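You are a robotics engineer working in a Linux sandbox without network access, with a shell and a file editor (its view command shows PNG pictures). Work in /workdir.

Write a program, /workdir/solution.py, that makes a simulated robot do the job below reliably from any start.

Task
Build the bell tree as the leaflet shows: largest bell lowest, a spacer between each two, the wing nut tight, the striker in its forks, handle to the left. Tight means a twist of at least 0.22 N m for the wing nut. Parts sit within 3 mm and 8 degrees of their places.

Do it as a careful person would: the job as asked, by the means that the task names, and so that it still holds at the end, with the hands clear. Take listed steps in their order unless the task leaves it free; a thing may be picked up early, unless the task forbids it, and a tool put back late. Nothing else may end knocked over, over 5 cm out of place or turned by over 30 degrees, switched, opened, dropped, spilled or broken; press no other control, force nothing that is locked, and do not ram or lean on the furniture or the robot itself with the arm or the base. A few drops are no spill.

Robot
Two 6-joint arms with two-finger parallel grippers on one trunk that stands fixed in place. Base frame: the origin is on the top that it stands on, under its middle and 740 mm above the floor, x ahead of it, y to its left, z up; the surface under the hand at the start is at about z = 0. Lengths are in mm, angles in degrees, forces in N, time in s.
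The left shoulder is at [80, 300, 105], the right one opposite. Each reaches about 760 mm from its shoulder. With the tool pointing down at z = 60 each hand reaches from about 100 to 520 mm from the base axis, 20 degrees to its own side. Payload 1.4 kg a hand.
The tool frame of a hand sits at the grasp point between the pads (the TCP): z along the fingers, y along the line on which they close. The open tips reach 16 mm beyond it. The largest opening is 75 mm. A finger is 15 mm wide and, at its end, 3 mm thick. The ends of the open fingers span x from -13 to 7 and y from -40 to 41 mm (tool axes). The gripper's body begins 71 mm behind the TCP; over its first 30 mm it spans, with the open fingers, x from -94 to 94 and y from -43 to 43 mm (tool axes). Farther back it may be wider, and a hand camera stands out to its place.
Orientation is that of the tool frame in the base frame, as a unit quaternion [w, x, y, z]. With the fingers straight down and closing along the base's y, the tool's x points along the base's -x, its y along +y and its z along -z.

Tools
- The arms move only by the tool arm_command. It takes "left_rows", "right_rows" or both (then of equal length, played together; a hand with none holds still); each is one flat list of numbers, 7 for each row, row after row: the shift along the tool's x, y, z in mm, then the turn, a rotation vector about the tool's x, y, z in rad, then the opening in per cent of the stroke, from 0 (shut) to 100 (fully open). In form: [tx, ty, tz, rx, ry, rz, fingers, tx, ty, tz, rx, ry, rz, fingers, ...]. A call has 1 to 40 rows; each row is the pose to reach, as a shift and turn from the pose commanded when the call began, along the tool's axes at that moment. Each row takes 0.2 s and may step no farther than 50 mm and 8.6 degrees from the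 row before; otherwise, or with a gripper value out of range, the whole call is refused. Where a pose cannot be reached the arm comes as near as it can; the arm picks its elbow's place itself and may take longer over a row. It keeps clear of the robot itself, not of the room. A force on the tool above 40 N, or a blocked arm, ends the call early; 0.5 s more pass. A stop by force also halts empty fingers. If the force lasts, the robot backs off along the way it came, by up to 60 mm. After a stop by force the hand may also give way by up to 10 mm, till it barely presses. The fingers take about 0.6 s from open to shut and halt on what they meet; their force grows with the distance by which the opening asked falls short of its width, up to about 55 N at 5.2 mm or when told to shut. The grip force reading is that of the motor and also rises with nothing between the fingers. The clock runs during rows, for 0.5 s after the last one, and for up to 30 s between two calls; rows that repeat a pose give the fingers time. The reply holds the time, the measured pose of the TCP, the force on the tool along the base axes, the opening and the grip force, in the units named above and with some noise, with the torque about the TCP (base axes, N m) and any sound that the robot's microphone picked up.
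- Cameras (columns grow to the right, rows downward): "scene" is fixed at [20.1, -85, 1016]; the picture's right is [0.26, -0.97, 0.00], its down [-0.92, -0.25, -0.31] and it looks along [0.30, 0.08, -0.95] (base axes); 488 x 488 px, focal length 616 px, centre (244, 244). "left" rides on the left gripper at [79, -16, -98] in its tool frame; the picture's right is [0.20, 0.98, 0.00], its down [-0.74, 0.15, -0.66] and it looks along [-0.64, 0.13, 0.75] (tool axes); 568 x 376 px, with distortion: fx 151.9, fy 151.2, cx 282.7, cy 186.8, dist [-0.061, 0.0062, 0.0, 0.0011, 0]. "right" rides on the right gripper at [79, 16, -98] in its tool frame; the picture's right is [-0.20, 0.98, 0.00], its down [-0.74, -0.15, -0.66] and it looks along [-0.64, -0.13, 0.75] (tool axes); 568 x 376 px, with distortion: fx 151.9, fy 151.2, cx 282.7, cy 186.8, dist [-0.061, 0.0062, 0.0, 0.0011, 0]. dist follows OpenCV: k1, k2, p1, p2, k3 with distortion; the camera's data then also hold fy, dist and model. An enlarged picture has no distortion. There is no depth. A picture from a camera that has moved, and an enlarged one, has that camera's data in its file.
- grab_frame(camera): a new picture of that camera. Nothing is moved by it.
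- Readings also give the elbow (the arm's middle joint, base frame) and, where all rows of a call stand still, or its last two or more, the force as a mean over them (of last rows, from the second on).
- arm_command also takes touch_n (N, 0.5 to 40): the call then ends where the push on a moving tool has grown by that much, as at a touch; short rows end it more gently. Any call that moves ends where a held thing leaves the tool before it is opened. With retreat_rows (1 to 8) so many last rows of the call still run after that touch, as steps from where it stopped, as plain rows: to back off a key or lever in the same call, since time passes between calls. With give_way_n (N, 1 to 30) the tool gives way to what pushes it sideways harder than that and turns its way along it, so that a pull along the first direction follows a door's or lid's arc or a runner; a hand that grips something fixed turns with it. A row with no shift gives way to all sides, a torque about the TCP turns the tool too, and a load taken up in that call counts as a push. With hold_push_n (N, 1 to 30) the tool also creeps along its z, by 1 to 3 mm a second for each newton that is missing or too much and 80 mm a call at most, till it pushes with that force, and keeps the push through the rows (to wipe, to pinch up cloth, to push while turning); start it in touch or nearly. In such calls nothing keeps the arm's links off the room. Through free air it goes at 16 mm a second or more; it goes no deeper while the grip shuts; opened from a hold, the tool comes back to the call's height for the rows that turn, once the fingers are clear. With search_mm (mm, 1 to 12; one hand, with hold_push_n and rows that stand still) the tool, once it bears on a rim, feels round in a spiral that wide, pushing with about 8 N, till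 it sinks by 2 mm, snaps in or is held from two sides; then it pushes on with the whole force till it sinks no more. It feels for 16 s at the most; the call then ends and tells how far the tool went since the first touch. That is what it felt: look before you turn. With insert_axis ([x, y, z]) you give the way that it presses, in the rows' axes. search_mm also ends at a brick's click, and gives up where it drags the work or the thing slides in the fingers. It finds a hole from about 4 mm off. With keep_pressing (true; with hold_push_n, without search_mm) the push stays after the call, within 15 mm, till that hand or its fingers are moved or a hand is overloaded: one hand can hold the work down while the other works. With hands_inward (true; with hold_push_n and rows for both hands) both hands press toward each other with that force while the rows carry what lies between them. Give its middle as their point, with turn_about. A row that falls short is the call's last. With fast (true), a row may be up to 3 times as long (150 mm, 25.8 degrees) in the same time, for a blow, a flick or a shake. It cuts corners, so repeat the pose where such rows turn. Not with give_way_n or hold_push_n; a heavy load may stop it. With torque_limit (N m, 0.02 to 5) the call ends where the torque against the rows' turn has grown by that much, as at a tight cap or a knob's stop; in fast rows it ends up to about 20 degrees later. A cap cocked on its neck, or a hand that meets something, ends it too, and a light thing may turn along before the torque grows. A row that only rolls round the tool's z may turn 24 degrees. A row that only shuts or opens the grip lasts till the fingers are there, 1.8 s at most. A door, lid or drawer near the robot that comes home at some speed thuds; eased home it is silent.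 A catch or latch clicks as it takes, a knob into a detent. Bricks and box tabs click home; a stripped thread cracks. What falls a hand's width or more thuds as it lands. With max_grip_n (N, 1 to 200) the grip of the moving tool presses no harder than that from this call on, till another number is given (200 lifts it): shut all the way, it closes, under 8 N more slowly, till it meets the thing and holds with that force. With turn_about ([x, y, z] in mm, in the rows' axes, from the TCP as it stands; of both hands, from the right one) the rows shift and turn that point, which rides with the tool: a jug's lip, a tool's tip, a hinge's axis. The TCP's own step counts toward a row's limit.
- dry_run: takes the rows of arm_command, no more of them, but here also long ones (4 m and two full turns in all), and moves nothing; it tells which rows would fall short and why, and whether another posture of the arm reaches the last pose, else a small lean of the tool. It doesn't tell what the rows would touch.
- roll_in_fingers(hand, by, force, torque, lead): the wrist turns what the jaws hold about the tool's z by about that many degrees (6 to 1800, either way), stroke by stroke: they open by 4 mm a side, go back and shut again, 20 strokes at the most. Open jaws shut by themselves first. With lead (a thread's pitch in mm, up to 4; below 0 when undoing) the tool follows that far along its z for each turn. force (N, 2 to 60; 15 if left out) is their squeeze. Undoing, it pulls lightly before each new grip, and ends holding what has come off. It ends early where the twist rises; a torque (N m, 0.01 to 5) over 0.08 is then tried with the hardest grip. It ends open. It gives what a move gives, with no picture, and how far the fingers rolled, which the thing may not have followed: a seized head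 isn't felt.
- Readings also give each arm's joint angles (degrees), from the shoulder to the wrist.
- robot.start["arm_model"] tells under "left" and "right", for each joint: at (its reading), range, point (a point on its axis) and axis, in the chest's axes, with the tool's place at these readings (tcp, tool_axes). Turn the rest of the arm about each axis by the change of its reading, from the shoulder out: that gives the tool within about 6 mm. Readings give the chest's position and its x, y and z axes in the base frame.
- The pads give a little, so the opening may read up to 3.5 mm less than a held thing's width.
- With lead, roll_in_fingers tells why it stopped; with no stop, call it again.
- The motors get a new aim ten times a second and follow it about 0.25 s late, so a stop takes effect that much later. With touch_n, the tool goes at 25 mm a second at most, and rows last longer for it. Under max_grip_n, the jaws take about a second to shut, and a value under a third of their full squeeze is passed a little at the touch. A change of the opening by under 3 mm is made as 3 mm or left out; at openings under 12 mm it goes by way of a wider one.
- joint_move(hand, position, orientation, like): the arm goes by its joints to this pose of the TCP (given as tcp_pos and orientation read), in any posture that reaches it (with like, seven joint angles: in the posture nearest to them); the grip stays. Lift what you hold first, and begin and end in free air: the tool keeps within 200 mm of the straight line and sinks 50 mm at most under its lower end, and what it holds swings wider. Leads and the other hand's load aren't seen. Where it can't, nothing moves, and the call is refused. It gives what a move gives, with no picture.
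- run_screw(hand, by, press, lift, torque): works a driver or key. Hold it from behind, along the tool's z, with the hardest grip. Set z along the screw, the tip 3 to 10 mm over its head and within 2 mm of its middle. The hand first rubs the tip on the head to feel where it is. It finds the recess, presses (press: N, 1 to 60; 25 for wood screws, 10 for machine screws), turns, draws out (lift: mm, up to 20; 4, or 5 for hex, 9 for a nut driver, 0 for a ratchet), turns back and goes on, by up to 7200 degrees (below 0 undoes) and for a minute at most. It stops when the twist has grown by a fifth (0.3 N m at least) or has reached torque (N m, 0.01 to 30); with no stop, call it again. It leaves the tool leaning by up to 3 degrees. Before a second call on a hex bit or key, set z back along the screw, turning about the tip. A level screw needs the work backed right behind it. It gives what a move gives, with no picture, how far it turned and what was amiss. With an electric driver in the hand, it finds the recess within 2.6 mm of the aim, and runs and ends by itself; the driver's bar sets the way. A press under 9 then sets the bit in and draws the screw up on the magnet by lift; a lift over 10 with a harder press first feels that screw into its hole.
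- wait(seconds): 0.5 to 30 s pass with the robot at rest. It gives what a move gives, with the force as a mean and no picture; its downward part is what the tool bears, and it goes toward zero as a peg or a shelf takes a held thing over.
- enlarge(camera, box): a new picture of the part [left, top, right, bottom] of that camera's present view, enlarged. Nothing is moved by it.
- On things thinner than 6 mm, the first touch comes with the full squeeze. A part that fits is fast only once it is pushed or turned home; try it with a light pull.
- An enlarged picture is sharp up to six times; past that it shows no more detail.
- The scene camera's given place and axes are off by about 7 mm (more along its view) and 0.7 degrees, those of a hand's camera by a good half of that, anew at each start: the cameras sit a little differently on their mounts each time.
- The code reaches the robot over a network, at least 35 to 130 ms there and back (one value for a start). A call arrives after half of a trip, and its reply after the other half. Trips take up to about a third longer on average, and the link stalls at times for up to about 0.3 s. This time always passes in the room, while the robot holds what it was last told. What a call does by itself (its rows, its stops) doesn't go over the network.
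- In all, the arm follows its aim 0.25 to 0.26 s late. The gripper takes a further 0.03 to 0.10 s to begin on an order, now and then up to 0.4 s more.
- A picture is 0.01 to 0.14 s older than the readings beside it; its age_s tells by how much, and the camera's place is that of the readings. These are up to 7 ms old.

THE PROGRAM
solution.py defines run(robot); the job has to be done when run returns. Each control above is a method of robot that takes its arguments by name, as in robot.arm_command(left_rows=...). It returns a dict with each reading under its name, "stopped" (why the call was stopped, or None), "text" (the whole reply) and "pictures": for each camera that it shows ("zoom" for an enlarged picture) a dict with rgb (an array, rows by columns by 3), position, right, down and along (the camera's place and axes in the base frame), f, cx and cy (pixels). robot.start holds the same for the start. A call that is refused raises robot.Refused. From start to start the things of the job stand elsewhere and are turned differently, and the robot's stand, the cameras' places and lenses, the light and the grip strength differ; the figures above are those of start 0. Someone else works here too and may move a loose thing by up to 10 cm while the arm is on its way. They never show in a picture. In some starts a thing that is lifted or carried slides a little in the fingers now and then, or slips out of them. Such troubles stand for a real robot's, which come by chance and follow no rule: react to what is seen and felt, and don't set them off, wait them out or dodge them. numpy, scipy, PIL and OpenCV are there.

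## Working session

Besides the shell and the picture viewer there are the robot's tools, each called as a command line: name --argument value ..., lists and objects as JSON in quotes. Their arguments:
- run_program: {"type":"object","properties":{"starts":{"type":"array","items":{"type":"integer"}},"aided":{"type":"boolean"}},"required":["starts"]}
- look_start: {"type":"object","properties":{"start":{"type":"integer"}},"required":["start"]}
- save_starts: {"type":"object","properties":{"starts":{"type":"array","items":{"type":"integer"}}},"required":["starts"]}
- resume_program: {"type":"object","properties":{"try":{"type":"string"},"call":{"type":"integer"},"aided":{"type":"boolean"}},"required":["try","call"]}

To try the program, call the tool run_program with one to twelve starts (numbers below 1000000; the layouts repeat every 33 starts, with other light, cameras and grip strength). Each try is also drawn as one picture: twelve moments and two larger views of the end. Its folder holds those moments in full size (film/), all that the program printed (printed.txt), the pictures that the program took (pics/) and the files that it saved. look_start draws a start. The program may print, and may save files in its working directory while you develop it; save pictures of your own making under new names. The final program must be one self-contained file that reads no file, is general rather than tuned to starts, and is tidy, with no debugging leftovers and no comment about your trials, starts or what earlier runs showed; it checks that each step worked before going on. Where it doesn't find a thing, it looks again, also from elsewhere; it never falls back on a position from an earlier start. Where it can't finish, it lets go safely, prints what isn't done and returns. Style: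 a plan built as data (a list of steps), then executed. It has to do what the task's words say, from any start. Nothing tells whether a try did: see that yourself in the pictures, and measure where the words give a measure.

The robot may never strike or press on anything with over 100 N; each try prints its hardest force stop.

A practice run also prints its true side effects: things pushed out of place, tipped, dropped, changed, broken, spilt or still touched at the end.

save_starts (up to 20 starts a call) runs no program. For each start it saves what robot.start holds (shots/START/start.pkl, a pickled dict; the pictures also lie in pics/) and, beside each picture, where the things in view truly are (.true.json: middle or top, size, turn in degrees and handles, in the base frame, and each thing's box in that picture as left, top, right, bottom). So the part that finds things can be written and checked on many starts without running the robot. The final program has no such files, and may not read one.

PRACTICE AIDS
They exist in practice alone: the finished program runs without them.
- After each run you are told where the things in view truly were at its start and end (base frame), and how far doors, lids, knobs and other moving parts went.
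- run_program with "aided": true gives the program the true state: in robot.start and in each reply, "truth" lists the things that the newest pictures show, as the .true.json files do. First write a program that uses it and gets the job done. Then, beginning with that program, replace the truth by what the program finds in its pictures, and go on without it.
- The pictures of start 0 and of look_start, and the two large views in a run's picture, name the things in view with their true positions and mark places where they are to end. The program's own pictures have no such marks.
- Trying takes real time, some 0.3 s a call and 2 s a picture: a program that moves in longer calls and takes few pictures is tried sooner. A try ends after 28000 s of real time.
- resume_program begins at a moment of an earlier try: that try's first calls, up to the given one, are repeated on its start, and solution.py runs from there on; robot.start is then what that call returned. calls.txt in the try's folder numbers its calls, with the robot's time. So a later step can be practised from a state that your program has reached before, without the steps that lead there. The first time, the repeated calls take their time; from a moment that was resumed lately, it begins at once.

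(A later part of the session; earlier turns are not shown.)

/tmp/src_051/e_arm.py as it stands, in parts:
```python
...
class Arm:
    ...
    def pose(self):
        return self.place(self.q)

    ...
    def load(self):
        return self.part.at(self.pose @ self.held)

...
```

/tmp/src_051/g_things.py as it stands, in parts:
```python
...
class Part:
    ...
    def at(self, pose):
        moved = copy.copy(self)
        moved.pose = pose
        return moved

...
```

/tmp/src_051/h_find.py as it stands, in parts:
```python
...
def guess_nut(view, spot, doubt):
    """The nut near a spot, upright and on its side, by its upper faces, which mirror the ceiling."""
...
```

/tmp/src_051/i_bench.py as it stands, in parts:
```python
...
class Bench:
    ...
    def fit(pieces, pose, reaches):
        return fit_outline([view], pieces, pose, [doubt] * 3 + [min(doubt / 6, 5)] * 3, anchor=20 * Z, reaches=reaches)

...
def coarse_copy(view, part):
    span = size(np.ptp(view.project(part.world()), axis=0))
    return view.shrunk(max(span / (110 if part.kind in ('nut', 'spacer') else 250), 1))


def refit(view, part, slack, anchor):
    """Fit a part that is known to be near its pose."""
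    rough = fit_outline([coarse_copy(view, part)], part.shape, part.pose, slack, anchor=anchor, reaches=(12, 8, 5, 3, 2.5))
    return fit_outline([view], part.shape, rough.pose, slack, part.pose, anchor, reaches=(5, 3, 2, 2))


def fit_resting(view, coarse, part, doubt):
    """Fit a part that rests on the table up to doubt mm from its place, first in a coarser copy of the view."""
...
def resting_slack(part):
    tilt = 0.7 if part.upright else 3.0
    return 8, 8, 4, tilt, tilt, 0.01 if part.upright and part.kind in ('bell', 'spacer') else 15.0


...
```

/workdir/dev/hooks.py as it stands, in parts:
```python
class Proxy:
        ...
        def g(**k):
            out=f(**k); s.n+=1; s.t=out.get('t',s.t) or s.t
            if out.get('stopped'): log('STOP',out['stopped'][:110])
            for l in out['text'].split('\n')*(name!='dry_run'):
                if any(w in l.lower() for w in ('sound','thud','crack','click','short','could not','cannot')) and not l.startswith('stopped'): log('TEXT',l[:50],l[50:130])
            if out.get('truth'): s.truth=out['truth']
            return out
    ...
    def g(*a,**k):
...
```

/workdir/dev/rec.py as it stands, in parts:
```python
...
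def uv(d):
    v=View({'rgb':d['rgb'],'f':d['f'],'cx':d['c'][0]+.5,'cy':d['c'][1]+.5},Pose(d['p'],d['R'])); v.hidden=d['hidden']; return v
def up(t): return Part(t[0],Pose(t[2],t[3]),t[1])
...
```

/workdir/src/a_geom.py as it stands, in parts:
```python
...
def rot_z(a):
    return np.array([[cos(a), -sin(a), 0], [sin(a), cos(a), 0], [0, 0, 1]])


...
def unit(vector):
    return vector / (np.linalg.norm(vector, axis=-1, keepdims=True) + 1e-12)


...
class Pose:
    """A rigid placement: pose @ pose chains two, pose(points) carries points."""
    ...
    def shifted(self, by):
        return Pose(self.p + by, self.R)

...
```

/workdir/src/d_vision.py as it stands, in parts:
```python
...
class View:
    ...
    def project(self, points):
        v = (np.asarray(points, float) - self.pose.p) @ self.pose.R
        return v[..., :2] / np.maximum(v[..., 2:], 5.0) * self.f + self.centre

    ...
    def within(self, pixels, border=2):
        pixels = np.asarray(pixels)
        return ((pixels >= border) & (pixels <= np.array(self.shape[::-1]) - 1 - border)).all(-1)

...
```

```bash
cd /workdir; cat /tmp/t3.py; echo ------; cat dev/hooks.py; echo ------; cat dev/watch.py; echo -----; cat dev/lib.py dev/rec.py dev/snap.py dev/res.sh dev/sum.sh
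```

```text
import sys; sys.path.insert(0,'/workdir/dev')
from rec import *
import time
def multi(v,part,slack,a):
    best=max((refit(v,part.at(part.pose@Pose(R=rot_z(y))),slack,a) for y in (0,7,-7,14,-14)),key=lambda f:f.support)
    ray=unit(part.pose(a)-v.pose.p)
    return max([best]+[refit(v,part.at(best.pose.shifted(d*ray)),slack,a) for d in (-3,0,3)],key=lambda f:f.support)
S=pickle.load(open('/tmp/nutset.pkl','rb')); good=[]
t=time.time()
for run,seq in S:
    if run[-12:-8].strip('/_') not in ('049','051','042'): continue
    out=[]
    for k,val in seq:
        if k=='take': out.append('|')
        if k!='refit': continue
        f='%s/refit%04d.pkl'%(run,val)
        d=pickle.load(open(f,'rb')); v=uv(d['view']); part=up(d['part']); a=d['anchor']
        fit=multi(v,part,d['slack'],a); ray=unit(part.pose(a)-v.pose.p)
        out.append('%.2f %+.1f %+.0f;'%(fit.support,(fit.pose(a)-part.pose(a))@ray,turn_of(part.pose.R.T@fit.pose.R)[2]))
        good.append((f,fit.pose.p,fit.pose.R,fit.support))
    print(run[-12:],' '.join(out),[v for k,v in seq if k=='feel'][-1:])
print(time.time()-t,len(good)); pickle.dump(good,open('/tmp/nutgood.pkl','wb'))
------
class Proxy:
    def __init__(s,r): s._r=r; s.n=0; s.t=0; s.start=r.start; s.Refused=r.Refused; s.truth={}
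    def __getattr__(s,name):
        f=getattr(s._r,name)
        def g(**k):
            out=f(**k); s.n+=1; s.t=out.get('t',s.t) or s.t
            if out.get('stopped'): log('STOP',out['stopped'][:110])
            for l in out['text'].split('\n')*(name!='dry_run'):
                if any(w in l.lower() for w in ('sound','thud','crack','click','short','could not','cannot')) and not l.startswith('stopped'): log('TEXT',l[:50],l[50:130])
            if out.get('truth'): s.truth=out['truth']
            return out
        return g
P=None; NPIC=[0]; DEPTH=[0]
LOG=open('log.txt','w',buffering=1)
def log(*a): print('%d %.0fs'%(P.n,P.t),' '*DEPTH[0]+' '.join(fmt(x) for x in a),file=LOG)
def fmt(x):
    if isinstance(x,Pose): return '<%s y%.0f t%.0f>'%(x.p,x.yaw,x.tilt)
    if isinstance(x,Part): return '%s%s'%(x,fmt(x.pose))
    if isinstance(x,Arm): return x.hand
    if isinstance(x,Fit): return 'fit%s %.2f/%d'%(fmt(x.pose),x.support,x.count)
    if isinstance(x,float): return '%.2f'%x
    if isinstance(x,(list,tuple)): return '['+' '.join(fmt(y) for y in x[:4])+('..' if len(x)>4 else '')+']'
    if isinstance(x,View): return 'view'
    return str(x)[:90]
def draw(view,pieces,pose,im=None):
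    if im is None:
        im=view.rgb[:,:,::-1].copy(); im[view.hidden>0]=im[view.hidden>0]*0.8+[50,0,50]; im=im.clip(0,255).astype(np.uint8).copy()
    for piece,_,u,n in trace(view,pieces,pose):
        off,st=edge_offsets(view,piece.edge,u,n,2)
        for a,o,t in zip(u,off,st): cv2.circle(im,tuple(int(round(v)) for v in a),1,(0,255,0) if t>.03 and abs(o)<1.2 else (0,0,255),-1)
    return im
FITS=[]
_fit_outline=fit_outline
def fit_outline(views,pieces,*a,**k):
    f=_fit_outline(views,pieces,*a,**k)
    if not hasattr(views[0],'coarse'): FITS.append((views,pieces,f))
    return f
_shrunk=View.shrunk
def shrunk(s,f):
    v=_shrunk(s,f); v.coarse=True; return v
View.shrunk=shrunk
def flush(tag):
    by={}
    for views,pieces,f in FITS:
        for v in views:
            v=getattr(v,'parent',v); key=(id(v),pieces[0].edge,len(pieces[0].points)//50)
            if key not in by or f.support*min(f.count,25)+.5*(len(pieces)-len(by[key][1]))>=by[key][2].support*min(by[key][2].count,25)-.3: by[key]=(v,pieces,f)
    ims={}
    for (i,_,_),(v,pieces,f) in by.items():
        first=i not in ims; ims[i]=draw(v,pieces,f.pose,ims.get(i)); cv2.putText(ims[i],'%.2f/%d'%(f.support,f.count),(5,370-(0 if first else 16)),0,.5,(0,0,255))
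    for im in ims.values(): NPIC[0]+=1; cv2.imwrite('d%04d_%03d_%s.jpg'%(P.n,NPIC[0],tag),im)
    out=['%.2f/%d'%(f.support,f.count) for v,p,f in by.values()]; FITS.clear(); return ' '.join(out)
def watch(owner,name,enter=False,args=True):
    f=getattr(owner,name,None) if owner else globals().get(name)
    if f is None: return
    def g(*a,**k):
        t=time.process_time(); shown=[x for x in a[1 if owner else 0:] if not isinstance(x,Bench)] if args else []
        if enter: log('>',name,*shown)
        DEPTH[0]+=1
        try: r=f(*a,**k)
        except Trouble as e: DEPTH[0]-=1; log('TROUBLE in',name,e,flush(name)); raise
        DEPTH[0]-=1; dt=time.process_time()-t
        if not enter or r is not None or FITS: log(name,*([] if enter else shown),'->',r,flush(name),'cpu %.0f'%dt if dt>2 else '')
        return r
    if owner: setattr(owner,name,g)
    else: globals()[name]=g
exec(open('/workdir/dev/watch.py').read())
_run=run
def run(robot):
    global P
    P=Proxy(robot); t=time.process_time()
    try: _run(P)
    except SystemExit: pass
    finally: log('END cpu %.0f'%(time.process_time()-t))
------
for n in ('fit_stand','inspect','sight_held'): watch(Bench,n,args=False)
for n in ('calibrate','find_stand','scan'): watch(Bench,n,True)
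watch(Bench,'sight_near',args=False)
watch(Arm,'find_fingertips'); watch(None,'guess_leaflet',args=False); watch(None,'guess_stand')
for n in ('take','put_down','sweep','enter','find_again','recover','turn_nut'): watch(Job,n,True)
for n in ('confirm','follow_nut'): watch(Job,n)
watch(Bench,'sight_fitted',args=False); watch(Planner,'turning_way',args=False)
Grasp.__str__=lambda g:'%s lean %d turned %d bank %d at %s'%(g.arm.hand,g.lean,g.turned,g.bank,g.point)
_survey=Bench.survey
def survey(s,*a,**k):
    r=_survey(s,*a,**k); log('SURVEY',len(r),'missing',s.missing(),'stand',s.stand.pose)
    for i,v in enumerate(r): cv2.imwrite('d%04d_over%d.jpg'%(P.n,i),draw(v,[],Pose()))
    return r
Bench.survey=survey
def pv(v): return dict(rgb=v.rgb.astype(np.uint8),p=v.pose.p,R=v.pose.R,f=v.f,c=v.centre,hidden=v.hidden)
def pp(p): return (p.kind,p.width,p.pose.p,p.pose.R)
_recognise=recognise
def recognise(view,guesses,reach):
    r=_recognise(view,guesses,reach)
    pickle.dump(dict(view=pv(view),guesses=[pp(g) for g in guesses],reach=reach,out=r and pp(r)),open('rec%04d.pkl'%P.n,'wb')); return r
_refit=refit
def refit(view,part,slack,anchor):
    f=_refit(view,part,slack,anchor)
    if sys._getframe(1).f_code.co_name=='<genexpr>': return f
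    log('refit',part.kind,'moved',f.pose(anchor)-part.pose(anchor),'turn',turn_of(f.pose.R@part.pose.R.T),'%.2f/%d'%(f.support,f.count))
    pickle.dump(dict(view=pv(view),part=pp(part),slack=slack,anchor=anchor),open('refit%04d.pkl'%P.n,'wb')); return f
_near=Bench.sight_near
def near(s,arm,points):
    r=_near(s,arm,points)
    if r and arm.part: log(' seat',rot_z(r.yaw-heading_of(arm.pose))@seat_at(r,arm))
    return r
Bench.sight_near=near
_fit_near=fit_near
NEAR=[None]
def fit_near(views,stand):
    f=_fit_near(views,stand); NEAR[0]=dict(views=[pv(v) for v in views],stand=(stand.pose.p,stand.pose.R),stack=[(p.kind,p.width) for p in stand.stack],out=(f.pose.p,f.pose.R),name='near%04d.pkl'%P.n)
    pickle.dump(NEAR[0],open(NEAR[0]['name'],'wb')); return f
_fit_far=fit_far
def fit_far(view,stand,guesses,doubt):
    f=_fit_far(view,stand,guesses,doubt)
    pickle.dump(dict(view=pv(view),stack=[(p.kind,p.width) for p in stand.stack],guesses=[(g.p,g.R) for g in guesses],doubt=doubt,out=(f.pose.p,f.pose.R),support=f.support),open('far%04d.pkl'%P.n,'wb')); return f
_adjust=adjust
def adjust(sightings):
    r=_adjust(sightings); log('adjust',len(sightings),'misfit %.1f'%r[2],r[1]); return r
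_move=Job.move
def move(s,arm,goal,**k):
    _move(s,arm,goal,**k); log('move z%.0f'%goal(TIP)[2],'off',rot_z(-heading_of(goal))@(arm.pose(TIP)-goal(TIP)),'%.1f deg'%size(turn_of(arm.pose.R@goal.R.T)),'op',arm.opening,*(['seat',s.bench.stand.pose.inverse()(arm.load().pose(arm.part.seat*Z))-ROD] if arm.part and not k.get('free',1) else []),'F',np.array(arm.reply[arm.hand+'_ft_force']))
Job.move=move
_swing=Job.swing
def jswing(s,arm,centre,lean,end,step,**k):
    r=_swing(s,arm,centre,lean,end,step,**k)
    log('swing to %.0f at %.0f'%(end,heading_of(arm.pose)),r,'Mz',arm.twist(),'op',arm.opening,'F',np.array(arm.reply[arm.hand+'_ft_force']),'nut',s.nut.pose); return r
Job.swing=jswing
_twist=Arm.twist
def twist(s):
    if sys._getframe(1).f_code.co_name!='jswing': log('twist',_twist(s),'h %.1f'%heading_of(s.pose),'op',s.opening)
    return _twist(s)
Arm.twist=twist
_feel=Job.feel_tip
def feel_tip(s,arm,stand,heading,aside):
    n=P.n; r=_feel(s,arm,stand,heading,aside)
    log('FEEL',arm.part.kind,arm,'h%.0f lean %d'%(heading,arm.grasp.lean),aside,'->',rot_z(r[0].yaw-heading)@seat_at(r[0],arm),'calls',P.n-n); return r
Job.feel_tip=feel_tip
watch(Job,'wobble',args=False)
class Pk(pickle.Pickler):
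    def persistent_id(s,o):
        if o is P: return 'P'
        if isinstance(o,type) and globals().get(o.__name__) is o: return o.__name__
class Un(pickle.Unpickler):
    def persistent_load(s,i): return globals()[i]
_carry=carry_out
def carry_out(job,step,troubles):
    if SKIP:
        if step.words!=SKIP[0]: return None
        SKIP.clear()
    log('STEP',step.words)
    with open('snap%04d.pkl'%P.n,'wb') as f: Pk(f).dump((step.words,P.n,job))
    r=_carry(job,step,troubles)
    if r: log('GAVE UP',r)
    return r
SKIP=[]
_Job=Job
def new_job(robot):
    if 'scene' in robot.start.get('pictures',{}): return _Job(robot)
    path=open('/workdir/dev/resume.txt').read().strip()
    words,P.n,job=Un(open(path,'rb')).load(); SKIP.append(words)
    k=int(path.split('start')[1].split('/')[0])%33
    robot.start=pickle.load(open(f'/workdir/shots/{k}/start.pkl','rb'))
    fresh=_Job(robot)
    for old,new in ((job,fresh),(job.bench,fresh.bench),(job.planner,fresh.planner),*zip(job.bench.arms,fresh.bench.arms)):
        for key,v in vars(new).items(): vars(old).setdefault(key,v)
    return job
_send=Arm.send
def send(s,commands,*a,**k):
    r=_send(s,commands,*a,**k)
    if not r and 'torque grew' not in s.reply['stopped']:
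        log('  AT',s.pose,'q',s.q,'F',np.array(s.reply[s.hand+'_ft_force']),'op',s.opening)
        with open('stops.txt','a') as f: print(P.n,s.reply['text'],np.array(commands),file=f)
    return r
Arm.send=send
-----
import glob,sys,pickle,json
sys.path.insert(0,'/workdir/dev')
for _f in sorted(glob.glob('/workdir/src/*.py')): exec(compile(open(_f).read(),_f,'exec'))
from mont import mont
np.set_printoptions(precision=2,suppress=True,linewidth=170)
def draw(view,pieces,pose,s=2,im=None,col=(0,0,255),crop=False):
    if im is None:
        im=view.rgb[:,:,::-1].copy(); im[view.hidden>0]=im[view.hidden>0]*0.8+[50,0,50]
        im=cv2.resize(im.clip(0,255).astype(np.uint8),None,fx=s,fy=s,interpolation=cv2.INTER_CUBIC)
    allp=[]
    for piece,P,u,n in trace(view,pieces,pose):
        off,st=edge_offsets(view,piece.edge,u,n,2); allp.append(u)
        for a,o,t in zip(u,off,st): cv2.circle(im,tuple(int(v) for v in (a+.5)*s),1,(0,255,0) if t>.03 and abs(o)<1.2 else col,-1)
    if crop and allp:
        u=np.vstack(allp)*s; a=np.maximum(u.min(0)-20,0).astype(int); b=(u.max(0)+20).astype(int); im=im[a[1]:b[1],a[0]:b[0]]
    return im
from lib import *
def uv(d):
    v=View({'rgb':d['rgb'],'f':d['f'],'cx':d['c'][0]+.5,'cy':d['c'][1]+.5},Pose(d['p'],d['R'])); v.hidden=d['hidden']; return v
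def up(t): return Part(t[0],Pose(t[2],t[3]),t[1])
def things(k):
    th={}
    for c in ('scene','left','right'):
        for t in json.load(open(f'/workdir/shots/{k%33}/pics/000_{c}.true.json'))['things']: th[(t['name'],tuple(t['centre']))]=t
    return list(th.values())
def recs(run,kind):
    for f in sorted(glob.glob(f'/workdir/runs/{run}_start*/rec*.pkl')):
        d=pickle.load(open(f,'rb'))
        if d['guesses'][0][0]!=kind: continue
        k=int(f.split('start')[1].split('/')[0]); g=[up(t) for t in d['guesses']]; m=g[0].pose(g[0].middle)
        t=min(things(k),key=lambda t:size(np.array(t['centre'][:2])-m[:2])+(0 if kind in t['name'] and 'stand' not in t['name'] else 30))
        yield '%d/%s'%(k,f[-7:-4]),uv(d['view']),g,d['reach'],t,(kind in t['name'] and size(np.array(t['centre'][:2])-m[:2])<70)
import sys; sys.path.insert(0,'/workdir/dev')
from why import *
import lib
class Un(pickle.Unpickler):
    def persistent_load(s,i): return None if i=='P' else getattr(lib,i)
def load(run,call):
    words,n,job=Un(open('/workdir/runs/%s/snap%04d.pkl'%(run,call),'rb')).load()
    fresh=Job(Rb(int(run.split('start')[1])%33))
    for old,new in ((job,fresh),(job.bench,fresh.bench),(job.planner,fresh.planner),*zip(job.bench.arms,fresh.bench.arms)):
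        for key,v in vars(new).items(): vars(old).setdefault(key,v)
    return job
def whyq(sp,q,floor=LOOSE_HEIGHT):
    links, hand = link_balls(sp.arm, q), carried(sp.arm.place(q), sp.hand)
    balls = np.vstack([hand, links[3:]]); outer = np.vstack([hand, links[-2:]])
    g=gaps_to(sp.solids, balls[:, :3]) - balls[:, 3:]; i,j=np.unravel_index(g.argmin(),g.shape)
    s=np.linalg.norm(hand[:,None,:3]-links[:5,:3],axis=2)-hand[:,3:]-links[:5,3]
    r=min((g.min(),'solid',(int(i),np.round(sp.solids[j,:3]))),(ball_gap(balls, sp.other),'other',None),(s.min(),'self',divmod(int(s.argmin()),5)),((balls[:, 2] - balls[:, 3]).min()-floor,'floor',None),((inside_by(sp.fence, outer[:, :2]) - outer[:, 3]).min(),'fence',None),(sp.berth(sp.arm.place(q))+12,'berth',None),key=lambda t:t[0])
    return (round(float(r[0]),1),)+r[1:]+(round(joint_room(q),1),)
#!/bin/bash
# res.sh RUN_startK CALL
printf '/workdir/runs/%s/snap%04d.pkl' $1 $2 > /workdir/dev/resume.txt; ls $(cat /workdir/dev/resume.txt)
#!/bin/bash
# sum.sh RUN: steps and troubles
for d in /workdir/runs/$1_start*; do echo "== $(basename $d)"; grep -E "STEP (find the parts|put the 96|start|turn|lay|take)|TROUBLE|STOP|TEXT|GAVE|> put_down|> sweep|> recover|wobble|END|missing \[\[" $d/log.txt | grep -v "would fall short" | cut -c1-${2:-130} | awk '{k=$0; sub(/^[0-9]+ [0-9]+s +/,"",k); sub(/ [0-9.]+\/[0-9]+.*/,"",k); if(k==p){n++}else{if(n)print "   (x" n+1 ")"; n=0; print}; p=k}' | grep -v "> recover"; done
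```

```bash
cd /workdir; ls -la /tmp/*.pkl /tmp/t*.py | head -40
```

```text
-rw-r--r-- 1 agent agent 29537 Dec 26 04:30 /tmp/nutgood.pkl
-rw-r--r-- 1 agent agent 56213 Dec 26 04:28 /tmp/nutrows.pkl
-rw-r--r-- 1 agent agent 15125 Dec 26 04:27 /tmp/nutset.pkl
-rw-r--r-- 1 agent agent 76568 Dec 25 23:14 /tmp/rows.pkl
-rw-r--r-- 1 agent agent   772 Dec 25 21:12 /tmp/t.py
-rw-r--r-- 1 agent agent   540 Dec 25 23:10 /tmp/t1.py
-rw-r--r-- 1 agent agent   755 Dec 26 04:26 /tmp/t2.py
-rw-r--r-- 1 agent agent  1161 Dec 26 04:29 /tmp/t3.py
-rw-r--r-- 1 agent agent  2093 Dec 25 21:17 /tmp/t4.py
-rw-r--r-- 1 agent agent   924 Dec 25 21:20 /tmp/t5.py
-rw-r--r-- 1 agent agent  1445 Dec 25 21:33 /tmp/t6.py
-rw-r--r-- 1 agent agent  1647 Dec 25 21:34 /tmp/t7.py
```

```bash
cd /workdir; grep -h "FEEL nut" runs/04[2-9]_start*/log.txt runs/051_start*/log.txt /dev/null -H | sed 's/runs\///; s/\/log.txt//' | awk '{k=$1; sub(/:.*/,"",k); if(k!=p) printf "\n%s %s %s %s:", k,$5,$6,$8; p=k; s=$0; sub(/.*lean [0-9-]+ /,"",s); sub(/ calls.*/,"",s); gsub(/ +/," ",s); printf " %s;", s}' | cut -c1-330
```

```text
042_start37 right h56 45: [0 5] -> [ 0.5 5.6 177.9]; [0 0] -> [ 0.1 -0.1 173.2];
042_start54 left h-22 -32: [0 5] -> [ 3.5 4.2 178.2]; [0 0] -> [ 1.2 -1.4 174.1];
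042_start59 right h64 45: [0 5] -> [ 0. 5.4 176.3]; [0 0] -> [ 0.7 -0.8 176.9]; [-1.20 0] -> [ 0.8 0.4 176.4]; [1.50 0] -> [ 2.8 0.5 176.3]; [-0.50 1.60] -> [ 1.1 2.6 176.7]; [-0.50 -1.60] -> [ -0.5 -1.2 176.6]; [-3 0] -> [ -1.6 -0.9 176.4]; [3 0] -> [ 3.7 -0.9 176.8]; [0 5] -> [ 1.6 5.1 176.9]; [0 0] -> [ 1.8 -0.7 177. ]; [-1.2
042_start60 right h40 40: [0 5] -> [ -0.3 3.8 176.5]; [0 0] -> [ -0.3 0.9 177.2]; [-1.20 0] -> [ -1.5 -0. 177. ]; [1.50 0] -> [ 2.1 0.1 177.1]; [-0.50 1.60] -> [ 0.3 1.6 176.6]; [-0.50 -1.60] -> [ 0.5 -2.2 177. ]; [-3 0] -> [ -2.6 0.2 176.1]; [3 0] -> [ 3.4 -0.8 174.3];
049_start139 right h55 35: [0 5] -> [ -0.6 5.9 177.4]; [0 0] -> [ -0.1 0.6 177.2]; [-1.20 0] -> [ -1.3 0.1 177.5]; [1.50 0] -> [ -0.3 1. 176.9]; [-0.50 1.60] -> [ -1.6 2.9 177.1]; [-0.50 -1.60] -> [ -1. -0.9 177.3]; [-3 0] -> [ -2.7 0.4 177.1]; [3 0] -> [ 3.3 -1. 177.7]; [0 5] -> [ -0.4 5. 177.4]; [0 0] -> [ 0.3 -1. 175.8]; [-1.
049_start140 right h69 40: [0 5] -> [ 1.3 4.8 178.5]; [0 0] -> [ -0.2 0.7 173.4];
049_start141 left h5 45: [0 5] -> [ 2. 4.4 177.8]; [0 0] -> [ 0.4 -0.2 172.4];
049_start142 right h62 40: [0 5] -> [ 0.5 4.1 177. ]; [0 0] -> [ 0.3 1.3 172.4];
049_start144 left h-11 45: [0 5] -> [ -0.6 4.3 178. ]; [0 0] -> [ -0.6 0.4 173. ];
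049_start146 right h60 35: [0 5] -> [ 1.3 4.9 178.7]; [0 0] -> [ -0.5 0.9 173.1];
049_start147 right h55 30: [0 5] -> [ -0.2 5.7 177.7]; [0 0] -> [ -0.3 -0.2 177.8]; [-1.20 0] -> [ -1. 1. 175.8]; [1.50 0] -> [ 1.9 1.3 177.9]; [-0.50 1.60] -> [ 0.4 1.5 174.1];
049_start148 left h-0 40: [0 5] -> [ 0.9 4.2 178.6]; [0 0] -> [ -0.6 -0.8 173. ];
049_start149 right h103 40: [0 5] -> [ 1.3 4.6 177.8]; [0 0] -> [ 0.8 -1. 173. ];
049_start150 left h-28 45: [0 5] -> [ 0.8 3.6 176.4]; [0 0] -> [ 0.3 1.3 173.8];
049_start151 left h6 35: [0 5] -> [ 1.5 4.7 178.6]; [0 0] -> [ -0.8 0.5 173.7];
051_start136 right h36 35: [0 5] -> [ 0.5 5.4 179. ]; [0 0] -> [ 2.2 -0. 179.1]; [-1.20 0] -> [ -0.1 -0.6 179.2]; [1.50 0] -> [ 3.5 0.3 179.2]; [-0.50 1.60] -> [ -0.2 1. 179.6]; [-0.50 -1.60] -> [ -0.3 -1.8 179.1]; [-3 0] -> [ -2.4 0.4 174.4];
051_start143 left h-8 40: [0 5] -> [ 0.1 4.9 176.5]; [0 0] -> [ -0.2 0. 176.5]; [-1.20 0] -> [ -0.4 0.7 176.1]; [1.50 0] -> [ 2.4 0.1 176.2]; [-0.50 1.60] -> [ -0.1 3.6 175.8]; [-0.50 -1.60] -> [ -0.9 -1.5 176.6]; [-3 0] -> [ -2.7 1.6 176.3]; [3 0] -> [ 3.4 0.6 175.8]; [0 5] -> [ 0. 4.5 176. ]; [0 0] -> [ 1.2 0.7 176.5]; [-1.20 
051_start152 left h4 35: [0 5] -> [ -0.3 3.6 178. ]; [0 0] -> [ 0.8 -0.4 178.9]; [-1.20 0] -> [ -0.8 0.4 173. ];
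051_start154 left h-7 45: [0 5] -> [ 5. 4.1 178.2]; [0 0] -> [ 0.8 0.2 173.9];
051_start155 left h7 40: [0 5] -> [ 0.1 5.5 177.9]; [0 0] -> [ 0.5 0.5 172.8];
051_start156 left h-19 40: [0 5] -> [ 0.3 4. 177.6]; [0 0] -> [ -0.5 0. 172.5];
051_start160 right h110 40: [0 5] -> [ 0.4 4.9 176.4]; [0 0] -> [ 2.3 -1.4 173.4];
051_start161 right h82 40: [0 5] -> [ -0.4 5.1 176.3]; [0 0] -> [ -0.4 1.5 176.4]; [-1.20 0] -> [ -0.9 1.3 177.2]; [1.50 0] -> [ 2.4 1.5 176.2]; [-0.50 1.60] -> [ 0.2 2.4 175.6]; [-0.50 -1.60] -> [ -2. -1.7 177.1]; [-3 0] -> [ -3.6 0.7 177.2]; [3 0] -> [ 2.1 -0.8 177.8]; [0 5] -> [ 0.3 4.9 176.6]; [0 0] -> [ 0.9 -0.6 175.9]; [-1
051_start162 left h-13 45: [0 5] -> [ 2.7 2.7 177.9]; [0 0] -> [ 0.4 0.3 173.5];
051_start164 left h-31 40: [0 5] -> [ 1.5 5.1 177.9]; [0 0] -> [ 2.2 -0.3 177.9]; [-1.20 0] -> [ -1.7 0.3 173.6];
```

```bash
cd /workdir; timeout 500 python3 /tmp/t3.py | cut -c1-260
```

```text
/042_start37 | 0.86 +0.6 -0; 0.84 -0.3 -0; 0.91 -3.2 -12; | 0.87 +0.7 -1; 0.82 -0.5 -0; 0.83 +0.5 -0; 0.87 -1.3 -0; [[0.1, -0.1, 173.2]]
/042_start54 | 0.86 +3.0 +6; 0.80 -0.4 +1; 0.86 +3.4 +2; 0.88 +0.1 +0; [[1.2, -1.4, 174.1]]
/042_start58 | 0.90 -2.7 -1; 0.91 -6.1 -1; 0.86 +1.0 -18; 0.81 +1.0 -19; []
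/042_start59 | 0.80 +1.4 -0; 0.70 +1.8 +0; 0.87 -9.3 +0; 0.89 -8.1 +0; 0.91 -5.8 +2; [[4.2, -0.1, 172.8]]
/042_start60 | 0.87 -0.1 +0; 0.86 +0.7 +1; 0.82 +1.7 +18; | 0.84 -3.5 +0; 0.76 -1.3 +0; 0.83 +0.5 +0; 0.82 +0.1 -0; [[3.4, -0.8, 174.3]]
/042_start67 | 0.95 +1.9 -8; 0.90 +0.3 -9; 0.79 +2.0 +15; 0.91 -1.3 +15; 0.09 -1.9 -14; []
049_start139 | 0.88 -3.0 -1; 0.88 -2.2 -1; 0.81 +0.0 +2; 0.86 -0.2 -0; 0.86 -0.5 -0; [[1.3, -0.9, 172.7]]
049_start140 | | 0.83 -0.8 -1; 0.81 -0.8 +2; 0.83 -2.6 -1; 0.82 -1.0 -1; [[-0.2, 0.7, 173.4]]
049_start141 | | | | 0.81 -1.0 +1; 0.84 -0.0 -1; 0.91 +0.0 +0; 0.91 -0.1 +0; [[0.4, -0.2, 172.4]]
049_start142 | 0.77 +0.5 -0; 0.82 -0.3 +4; 0.80 +1.8 +5; 0.92 -0.3 +4; [[0.3, 1.3, 172.4]]
049_start144 | 0.86 -0.7 -1; 0.83 -1.6 +1; 0.82 +2.5 -4; 0.85 +1.0 -4; [[-0.6, 0.4, 173.0]]
049_start146 | 0.81 -0.1 +2; 0.82 +0.1 +5; 0.68 +2.3 +6; 0.79 +1.1 +8; [[-0.5, 0.9, 173.1]]
049_start147 | 0.87 -0.8 +0; 0.81 -1.7 -1; 0.79 -0.8 -0; | 0.84 -1.2 -0; 0.78 -0.4 +4; 0.75 +0.7 +5; 0.88 +0.1 +5; [[0.4, 1.5, 174.1]]
049_start148 | | 0.79 +0.8 +1; 0.73 +0.8 -4; 0.85 -0.7 -0; 0.81 +0.3 +0; [[-0.6, -0.8, 173.0]]
049_start149 | 0.82 -0.8 +0; 0.81 -0.8 -0; 0.86 +0.7 +3; 0.78 -0.4 +2; [[0.8, -1.0, 173.0]]
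049_start150 | 0.77 -2.5 -1; 0.76 +0.8 -1; 0.74 -1.6 +1; 0.89 -0.6 +0; [[0.3, 1.3, 173.8]]
049_start151 | 0.80 -2.7 +0; 0.82 -0.7 -0; 0.83 +0.3 -3; 0.86 -1.4 -3; [[-0.8, 0.5, 173.7]]
051_start136 | 0.90 -0.1 +0; 0.89 -0.6 +0; 0.87 -1.0 -8; | | 0.82 -1.0 -1; 0.83 +1.1 +4; 0.75 -0.6 -0; 0.80 +0.1 -0; [[-2.4, 0.4, 174.4]]
051_start143 | 0.85 -3.0 -1; 0.80 -0.6 -5; 0.83 -6.6 -7; 0.81 -7.7 -7; 0.83 -7.6 -8; 0.87 -8.2 -10; 0.87 -8.5 -12; 0.48 +0.2 -14; 0.49 -1.6 -14; [[-4.0, -0.5, 174.2]]
051_start152 | 0.84 -3.1 -0; 0.76 -1.6 -0; 0.81 +0.8 -3; 0.83 -1.0 -4; [[-0.8, 0.4, 173.0]]
051_start154 | | | | 0.75 +1.7 -0; 0.72 +0.6 -4; 0.74 +1.7 -5; 0.83 -0.7 -5; [[0.8, 0.2, 173.9]]
051_start155 | 0.81 -1.1 -1; 0.84 -0.7 -4; 0.82 -1.2 -9; 0.86 -1.2 -9; [[0.5, 0.5, 172.8]]
051_start156 | 0.78 -0.6 +1; 0.76 +1.7 -3; 0.77 +5.2 -6; 0.80 +0.7 -6; [[-0.5, 0.0, 172.5]]
051_start160 | 0.80 +0.9 +3; 0.78 +3.0 +4; 0.83 -1.1 -0; 0.77 -1.9 -1; [[2.3, -1.4, 173.4]]
051_start161 | 0.76 +2.1 +3; 0.76 +1.5 +3; 0.86 -0.6 +0; 0.88 +0.2 -0; 0.76 -0.6 -1; [[-1.0, -0.2, 173.1]]
051_start162 | 0.84 +0.4 -1; 0.84 -4.7 +0; 0.92 -1.3 +0; | | 0.68 -2.1 -0; 0.86 -1.9 -0; 0.70 +2.0 +0; 0.76 +1.5 -2; [[0.4, 0.3, 173.5]]
051_start164 | | | | | 0.79 +0.9 -3; 0.81 +0.4 -5; 0.80 +0.5 -6; 0.85 +1.1 -6; [[-1.7, 0.3, 173.6]]
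82.53043532371521 132
```

```bash
cd /workdir; python3 - <<'E'
import pickle,collections
R=pickle.load(open('/tmp/nutrows.pkl','rb')); print(len(R)); print(R[0]); 
print(collections.Counter((r[1],r[3],bool(r[4] is not None and r[4] is not False)) for r in R))
for r in R:
    if r[1] and not r[4]: print(r[0],r[2],r[3])
E
```

```text
291
{'file': '/workdir/runs/040_start33/rec0056.pkl', 'k': 33, 'near': True, 'truth': {'name': 'wing nut', 'centre': [186.0, 219.0, 9.0], 'size': [42.0, 17.0, 21.0], 'yaw': 178.0, 'tilt': 90, 'foot_top_z': [0.0, 17.0]}, 'known': False, 'old': ('nut', 0, array([183.73505294, 208.80429821,   9.28750367]), array([[ 0.99917704,  0.00257514,  0.04047981],
       [-0.04045673, -0.00845916,  0.99914548],
       [ 0.00291537, -0.9999609 , -0.00834802]])), 'dist': 428.19954182512646}Traceback (most recent call last):
  File "<stdin>", line 3, in <module>
    self.update(iterable, **kwds)
    ~~~~~~~~~~~^^^^^^^^^^^^^^^^^^
    _count_elements(self, iterable)
    ~~~~~~~~~~~~~~~^^^^^^^^^^^^^^^^
  File "<stdin>", line 3, in <genexpr>
KeyError: 1
```

```bash
cd /workdir; python3 - <<'E'
import pickle,collections
R=pickle.load(open('/tmp/nutrows.pkl','rb'))
print(collections.Counter((r['near'],r['known'],r['old'] is not None) for r in R))
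for r in R:
    if r['near'] and r['old'] is None: print(r['file'][14:],r['known'],r['truth']['tilt'],round(r['dist']))
print()
for r in R:
    if not r['near'] and r['old'] is not None: print(r['file'][14:],r['known'],r['truth']['name'],round(r['dist']),r['old'][2])
E
```

```text
Counter({(False, False, False): 119, (True, False, True): 75, (True, True, True): 39, (True, True, False): 24, (True, False, False): 20, (False, True, True): 10, (False, True, False): 2, (False, False, True): 2})
040_start33/rec0736.pkl True 90 163
040_start33/rec0739.pkl False 90 228
040_start33/rec0742.pkl False 90 246
040_start33/rec0746.pkl False 90 250
040_start33/rec0755.pkl False 90 272
040_start33/rec0779.pkl False 90 320
040_start33/rec0785.pkl False 90 446
040_start33/rec0796.pkl False 90 261
040_start33/rec0812.pkl True 90 164
040_start33/rec0815.pkl False 90 241
040_start33/rec0821.pkl False 90 246
040_start33/rec0825.pkl False 90 268
040_start33/rec0830.pkl False 90 453
040_start33/rec0852.pkl True 90 159
040_start33/rec0894.pkl True 90 160
040_start33/rec0897.pkl False 90 256
040_start33/rec0917.pkl True 90 163
040_start33/rec0921.pkl False 90 258
040_start33/rec0940.pkl True 90 161
040_start33/rec0943.pkl False 90 231
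040_start33/rec0948.pkl False 90 262
040_start33/rec0952.pkl False 90 303
040_start33/rec0962.pkl False 90 282
040_start33/rec0970.pkl False 90 276
040_start33/rec0986.pkl True 90 162
040_start33/rec1010.pkl True 90 179
040_start33/rec1013.pkl False 90 242
040_start33/rec1032.pkl True 90 161
040_start36/rec0738.pkl True 0 148
040_start39/rec0636.pkl True 0 153
040_start39/rec0643.pkl True 0 149
044_start110/rec0052.pkl False 0 308
049_start140/rec0708.pkl True 0 149
049_start141/rec0784.pkl True 0 143
049_start141/rec0790.pkl True 0 144
049_start141/rec0795.pkl True 0 145
049_start148/rec0798.pkl True 0 145
051_start154/rec0775.pkl True 0 146
051_start154/rec0781.pkl True 0 147
051_start154/rec0787.pkl True 0 150
051_start164/rec0750.pkl True 0 149
051_start164/rec0755.pkl True 0 149
051_start164/rec0761.pkl True 0 149
051_start164/rec0766.pkl True 0 149

040_start35/rec0662.pkl True wing nut 169 [390.8600408  301.44429936  -2.04413997]
040_start35/rec0664.pkl True wing nut 153 [3.91187076e+02 3.00885062e+02 3.97838184e-02]
041_start33/rec0765.pkl True wing nut 186 [126.98930787  30.96762499  -2.09468274]
041_start33/rec0776.pkl True wing nut 152 [128.67422304  28.57253951   2.05051325]
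042_start37/rec0679.pkl True wing nut 179 [ 2.49545716e+02 -3.22121950e+01  2.36346181e-01]
042_start37/rec0683.pkl True wing nut 156 [249.86299594 -31.396105     1.78585182]
051_start136/rec0818.pkl True wing nut 172 [247.0023908  -30.88609285   0.34816569]
051_start136/rec0827.pkl False wing nut 232 [246.5683351  -33.66696264  -2.97966652]
051_start136/rec0832.pkl True wing nut 154 [247.76929643 -30.07510561   2.47606221]
051_start162/rec0700.pkl True wing nut 173 [389.6188301  298.93688027   0.97718482]
051_start162/rec0706.pkl False wing nut 277 [394.50659055 299.09696081   1.24143552]
051_start162/rec0708.pkl True wing nut 151 [391.50942121 302.65520337   1.95516682]
```

```bash
cd /workdir; cat > /tmp/t8.py <<'E'
import sys; sys.path.insert(0,'/workdir/dev')
from rec import *
import time
R=pickle.load(open('/tmp/nutrows.pkl','rb'))
def merit(view,part,fit):
    whole = view.within(view.project(fit.pose(part.points))).mean()
    pieces = [fit.shares.get(piece, 0) for piece in part.shape if piece.layer == 0][:3]
    lifted = abs(fit.pose(part.middle)[2] - part.pose(part.middle)[2])
    return (fit.support + np.mean(pieces)) / 2 * min(fit.count / 25, 1) * whole - lifted / 80
def multi(v,part,slack,a):
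    best=max((refit(v,part.at(part.pose@Pose(R=rot_z(y))),slack,a) for y in (0,7,-7,14,-14)),key=lambda f:f.support)
    ray=unit(part.pose(a)-v.pose.p)
    return max([best]+[refit(v,part.at(best.pose.shifted(d*ray)),slack,a) for d in (-3,0,3)],key=lambda f:f.support)
half=int(sys.argv[1]); out=[]
for r in R[half::2]:
    d=pickle.load(open(r['file'],'rb')); v=uv(d['view']); g=[up(t) for t in d['guesses']]; first=g[0]; doubt=d['reach']
    coarse=coarse_copy(v,first); t=time.time()
    c=[(merit(v,p,f),p,f) for p in guess_nut(v,first.pose(first.middle),doubt+6) for f in [fit_resting(v,coarse,p,0)]]
    m1=max([x[0] for x in c]+[0])
    if r['known']:
        c+=[(merit(v,p,f),p,f) for p in [first.at(first.pose.shifted(h*Z)) for h in (0,5,-5)] for f in [fit_resting(v,coarse,p,doubt)]]
    m2=max([x[0] for x in c]+[0]); m3=m2; pose=None
    if c:
        m,p,f=max(c,key=lambda x:x[0]); pose=f.pose
        f3=multi(v,p.at(f.pose),resting_slack(p),p.middle); m3=merit(v,p,f3)
        if m3>m: pose=f3.pose
    out.append(dict(r,m=(m1,m2,m3),pose=pose and (pose.p,pose.R),t=time.time()-t))
pickle.dump(out,open('/tmp/t8_%d.pkl'%half,'wb'))
E
export OMP_NUM_THREADS=1 OPENBLAS_NUM_THREADS=1; (timeout 560 python3 /tmp/t8.py 0 & timeout 560 python3 /tmp/t8.py 1; wait); cat > /tmp/t9.py <<'E'
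import pickle,numpy as np
R=pickle.load(open('/tmp/t8_0.pkl','rb'))+pickle.load(open('/tmp/t8_1.pkl','rb'))
np.set_printoptions(precision=2,suppress=True,linewidth=200)
pos=[r for r in R if r['near'] or r['old'] is not None]; neg=[r for r in R if not(r['near'] or r['old'] is not None)]
for name,S in (('known up',[r for r in pos if r['known'] and r['pose'] and r['pose'][1][2,2]>.7]),('known lying',[r for r in pos if r['known'] and not(r['pose'] and r['pose'][1][2,2]>.7)]),('unknown',[r for r in pos if not r['known']]),('neg',neg)):
    M=np.array([r['m'] for r in S]); print(name,len(S))
    for i in range(3): print('  ',np.percentile(M[:,i],[0,5,10,25,50,75,90,95,100]),(M[:,i]>.66).sum(),(M[:,i]>.6).sum())
print(np.mean([r['t'] for r in R]))
for r in sorted(neg,key=lambda r:-max(r['m']))[:8]: print(r['file'][14:],np.array(r['m']),r['truth']['name'])
print()
for r in sorted(pos,key=lambda r:max(r['m']))[:25]: print(r['file'][14:],np.array(r['m']),r['known'],r['truth']['tilt'],round(r['dist']))
E
python3 /tmp/t9.py
```

```text
known up 54
   [0.4  0.5  0.55 0.69 0.8  0.84 0.87 0.87 0.87] 44 47
   [0.61 0.72 0.72 0.76 0.82 0.85 0.87 0.87 0.89] 53 54
   [0.65 0.72 0.73 0.76 0.82 0.85 0.88 0.88 0.9 ] 53 54
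known lying 19
   [0.75 0.8  0.81 0.88 0.91 0.92 0.92 0.92 0.92] 19 19
   [0.76 0.8  0.82 0.88 0.91 0.92 0.92 0.93 0.93] 19 19
   [0.76 0.77 0.83 0.88 0.91 0.92 0.93 0.93 0.93] 19 19
unknown 97
   [0.42 0.81 0.84 0.86 0.9  0.92 0.94 0.95 0.97] 96 96
   [0.42 0.81 0.84 0.86 0.9  0.92 0.94 0.95 0.97] 96 96
   [0.72 0.81 0.84 0.87 0.9  0.93 0.94 0.95 0.97] 97 97
neg 121
   [0.   0.   0.   0.   0.   0.18 0.34 0.39 0.8 ] 2 2
   [0.   0.   0.   0.   0.   0.18 0.34 0.39 0.84] 2 2
   [0.   0.   0.   0.   0.   0.2  0.38 0.46 0.84] 2 4
1.0674271722839461
051_start136/rec0823.pkl [0.8  0.84 0.84] wing nut
051_start162/rec0703.pkl [0.79 0.79 0.8 ] wing nut
040_start33/rec0949.pkl [0.51 0.51 0.63] wing nut
042_start58/rec0892.pkl [0.42 0.42 0.6 ] wing nut
042_start58/rec0842.pkl [0.33 0.33 0.5 ] wing nut
042_start58/rec0782.pkl [0.45 0.45 0.48] wing nut
042_start97/rec0052.pkl [0.34 0.34 0.46] wing nut
042_start58/rec0838.pkl [0.45 0.45 0.46] wing nut

051_start154/rec0781.pkl [0.67 0.69 0.69] True 0 147
051_start154/rec0793.pkl [0.71 0.72 0.65] True 0 145
040_start35/rec0644.pkl [0.71 0.72 0.71] True 0 171
044_start110/rec0052.pkl [0.42 0.42 0.72] False 0 308
040_start39/rec0643.pkl [0.66 0.72 0.72] True 0 149
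051_start164/rec0750.pkl [0.67 0.73 0.72] True 0 149
040_start39/rec0648.pkl [0.69 0.74 0.74] True 0 153
051_start154/rec0775.pkl [0.73 0.73 0.75] True 0 146
049_start148/rec0805.pkl [0.7  0.74 0.75] True 0 149
051_start156/rec0656.pkl [0.72 0.75 0.74] True 0 153
049_start148/rec0798.pkl [0.51 0.75 0.73] True 0 145
040_start36/rec0738.pkl [0.76 0.76 0.73] True 0 148
051_start152/rec0590.pkl [0.61 0.61 0.76] True 0 155
051_start162/rec0708.pkl [0.44 0.75 0.76] True 0 151
042_start54/rec0692.pkl [0.75 0.76 0.76] True 90 178
049_start149/rec0601.pkl [0.72 0.72 0.76] True 0 145
049_start150/rec0668.pkl [0.77 0.77 0.73] True 0 152
049_start141/rec0790.pkl [0.4  0.77 0.78] True 0 144
051_start136/rec0053.pkl [0.77 0.77 0.78] False 90 234
042_start59/rec0647.pkl [0.77 0.77 0.78] True 0 149
049_start144/rec0645.pkl [0.8  0.8  0.78] True 0 147
040_start38/rec0758.pkl [0.54 0.79 0.8 ] True 0 151
051_start164/rec0766.pkl [0.78 0.8  0.8 ] True 0 149
051_start164/rec0761.pkl [0.49 0.8  0.8 ] True 0 149
049_start151/rec0072.pkl [0.8  0.8  0.81] False 0 227
```

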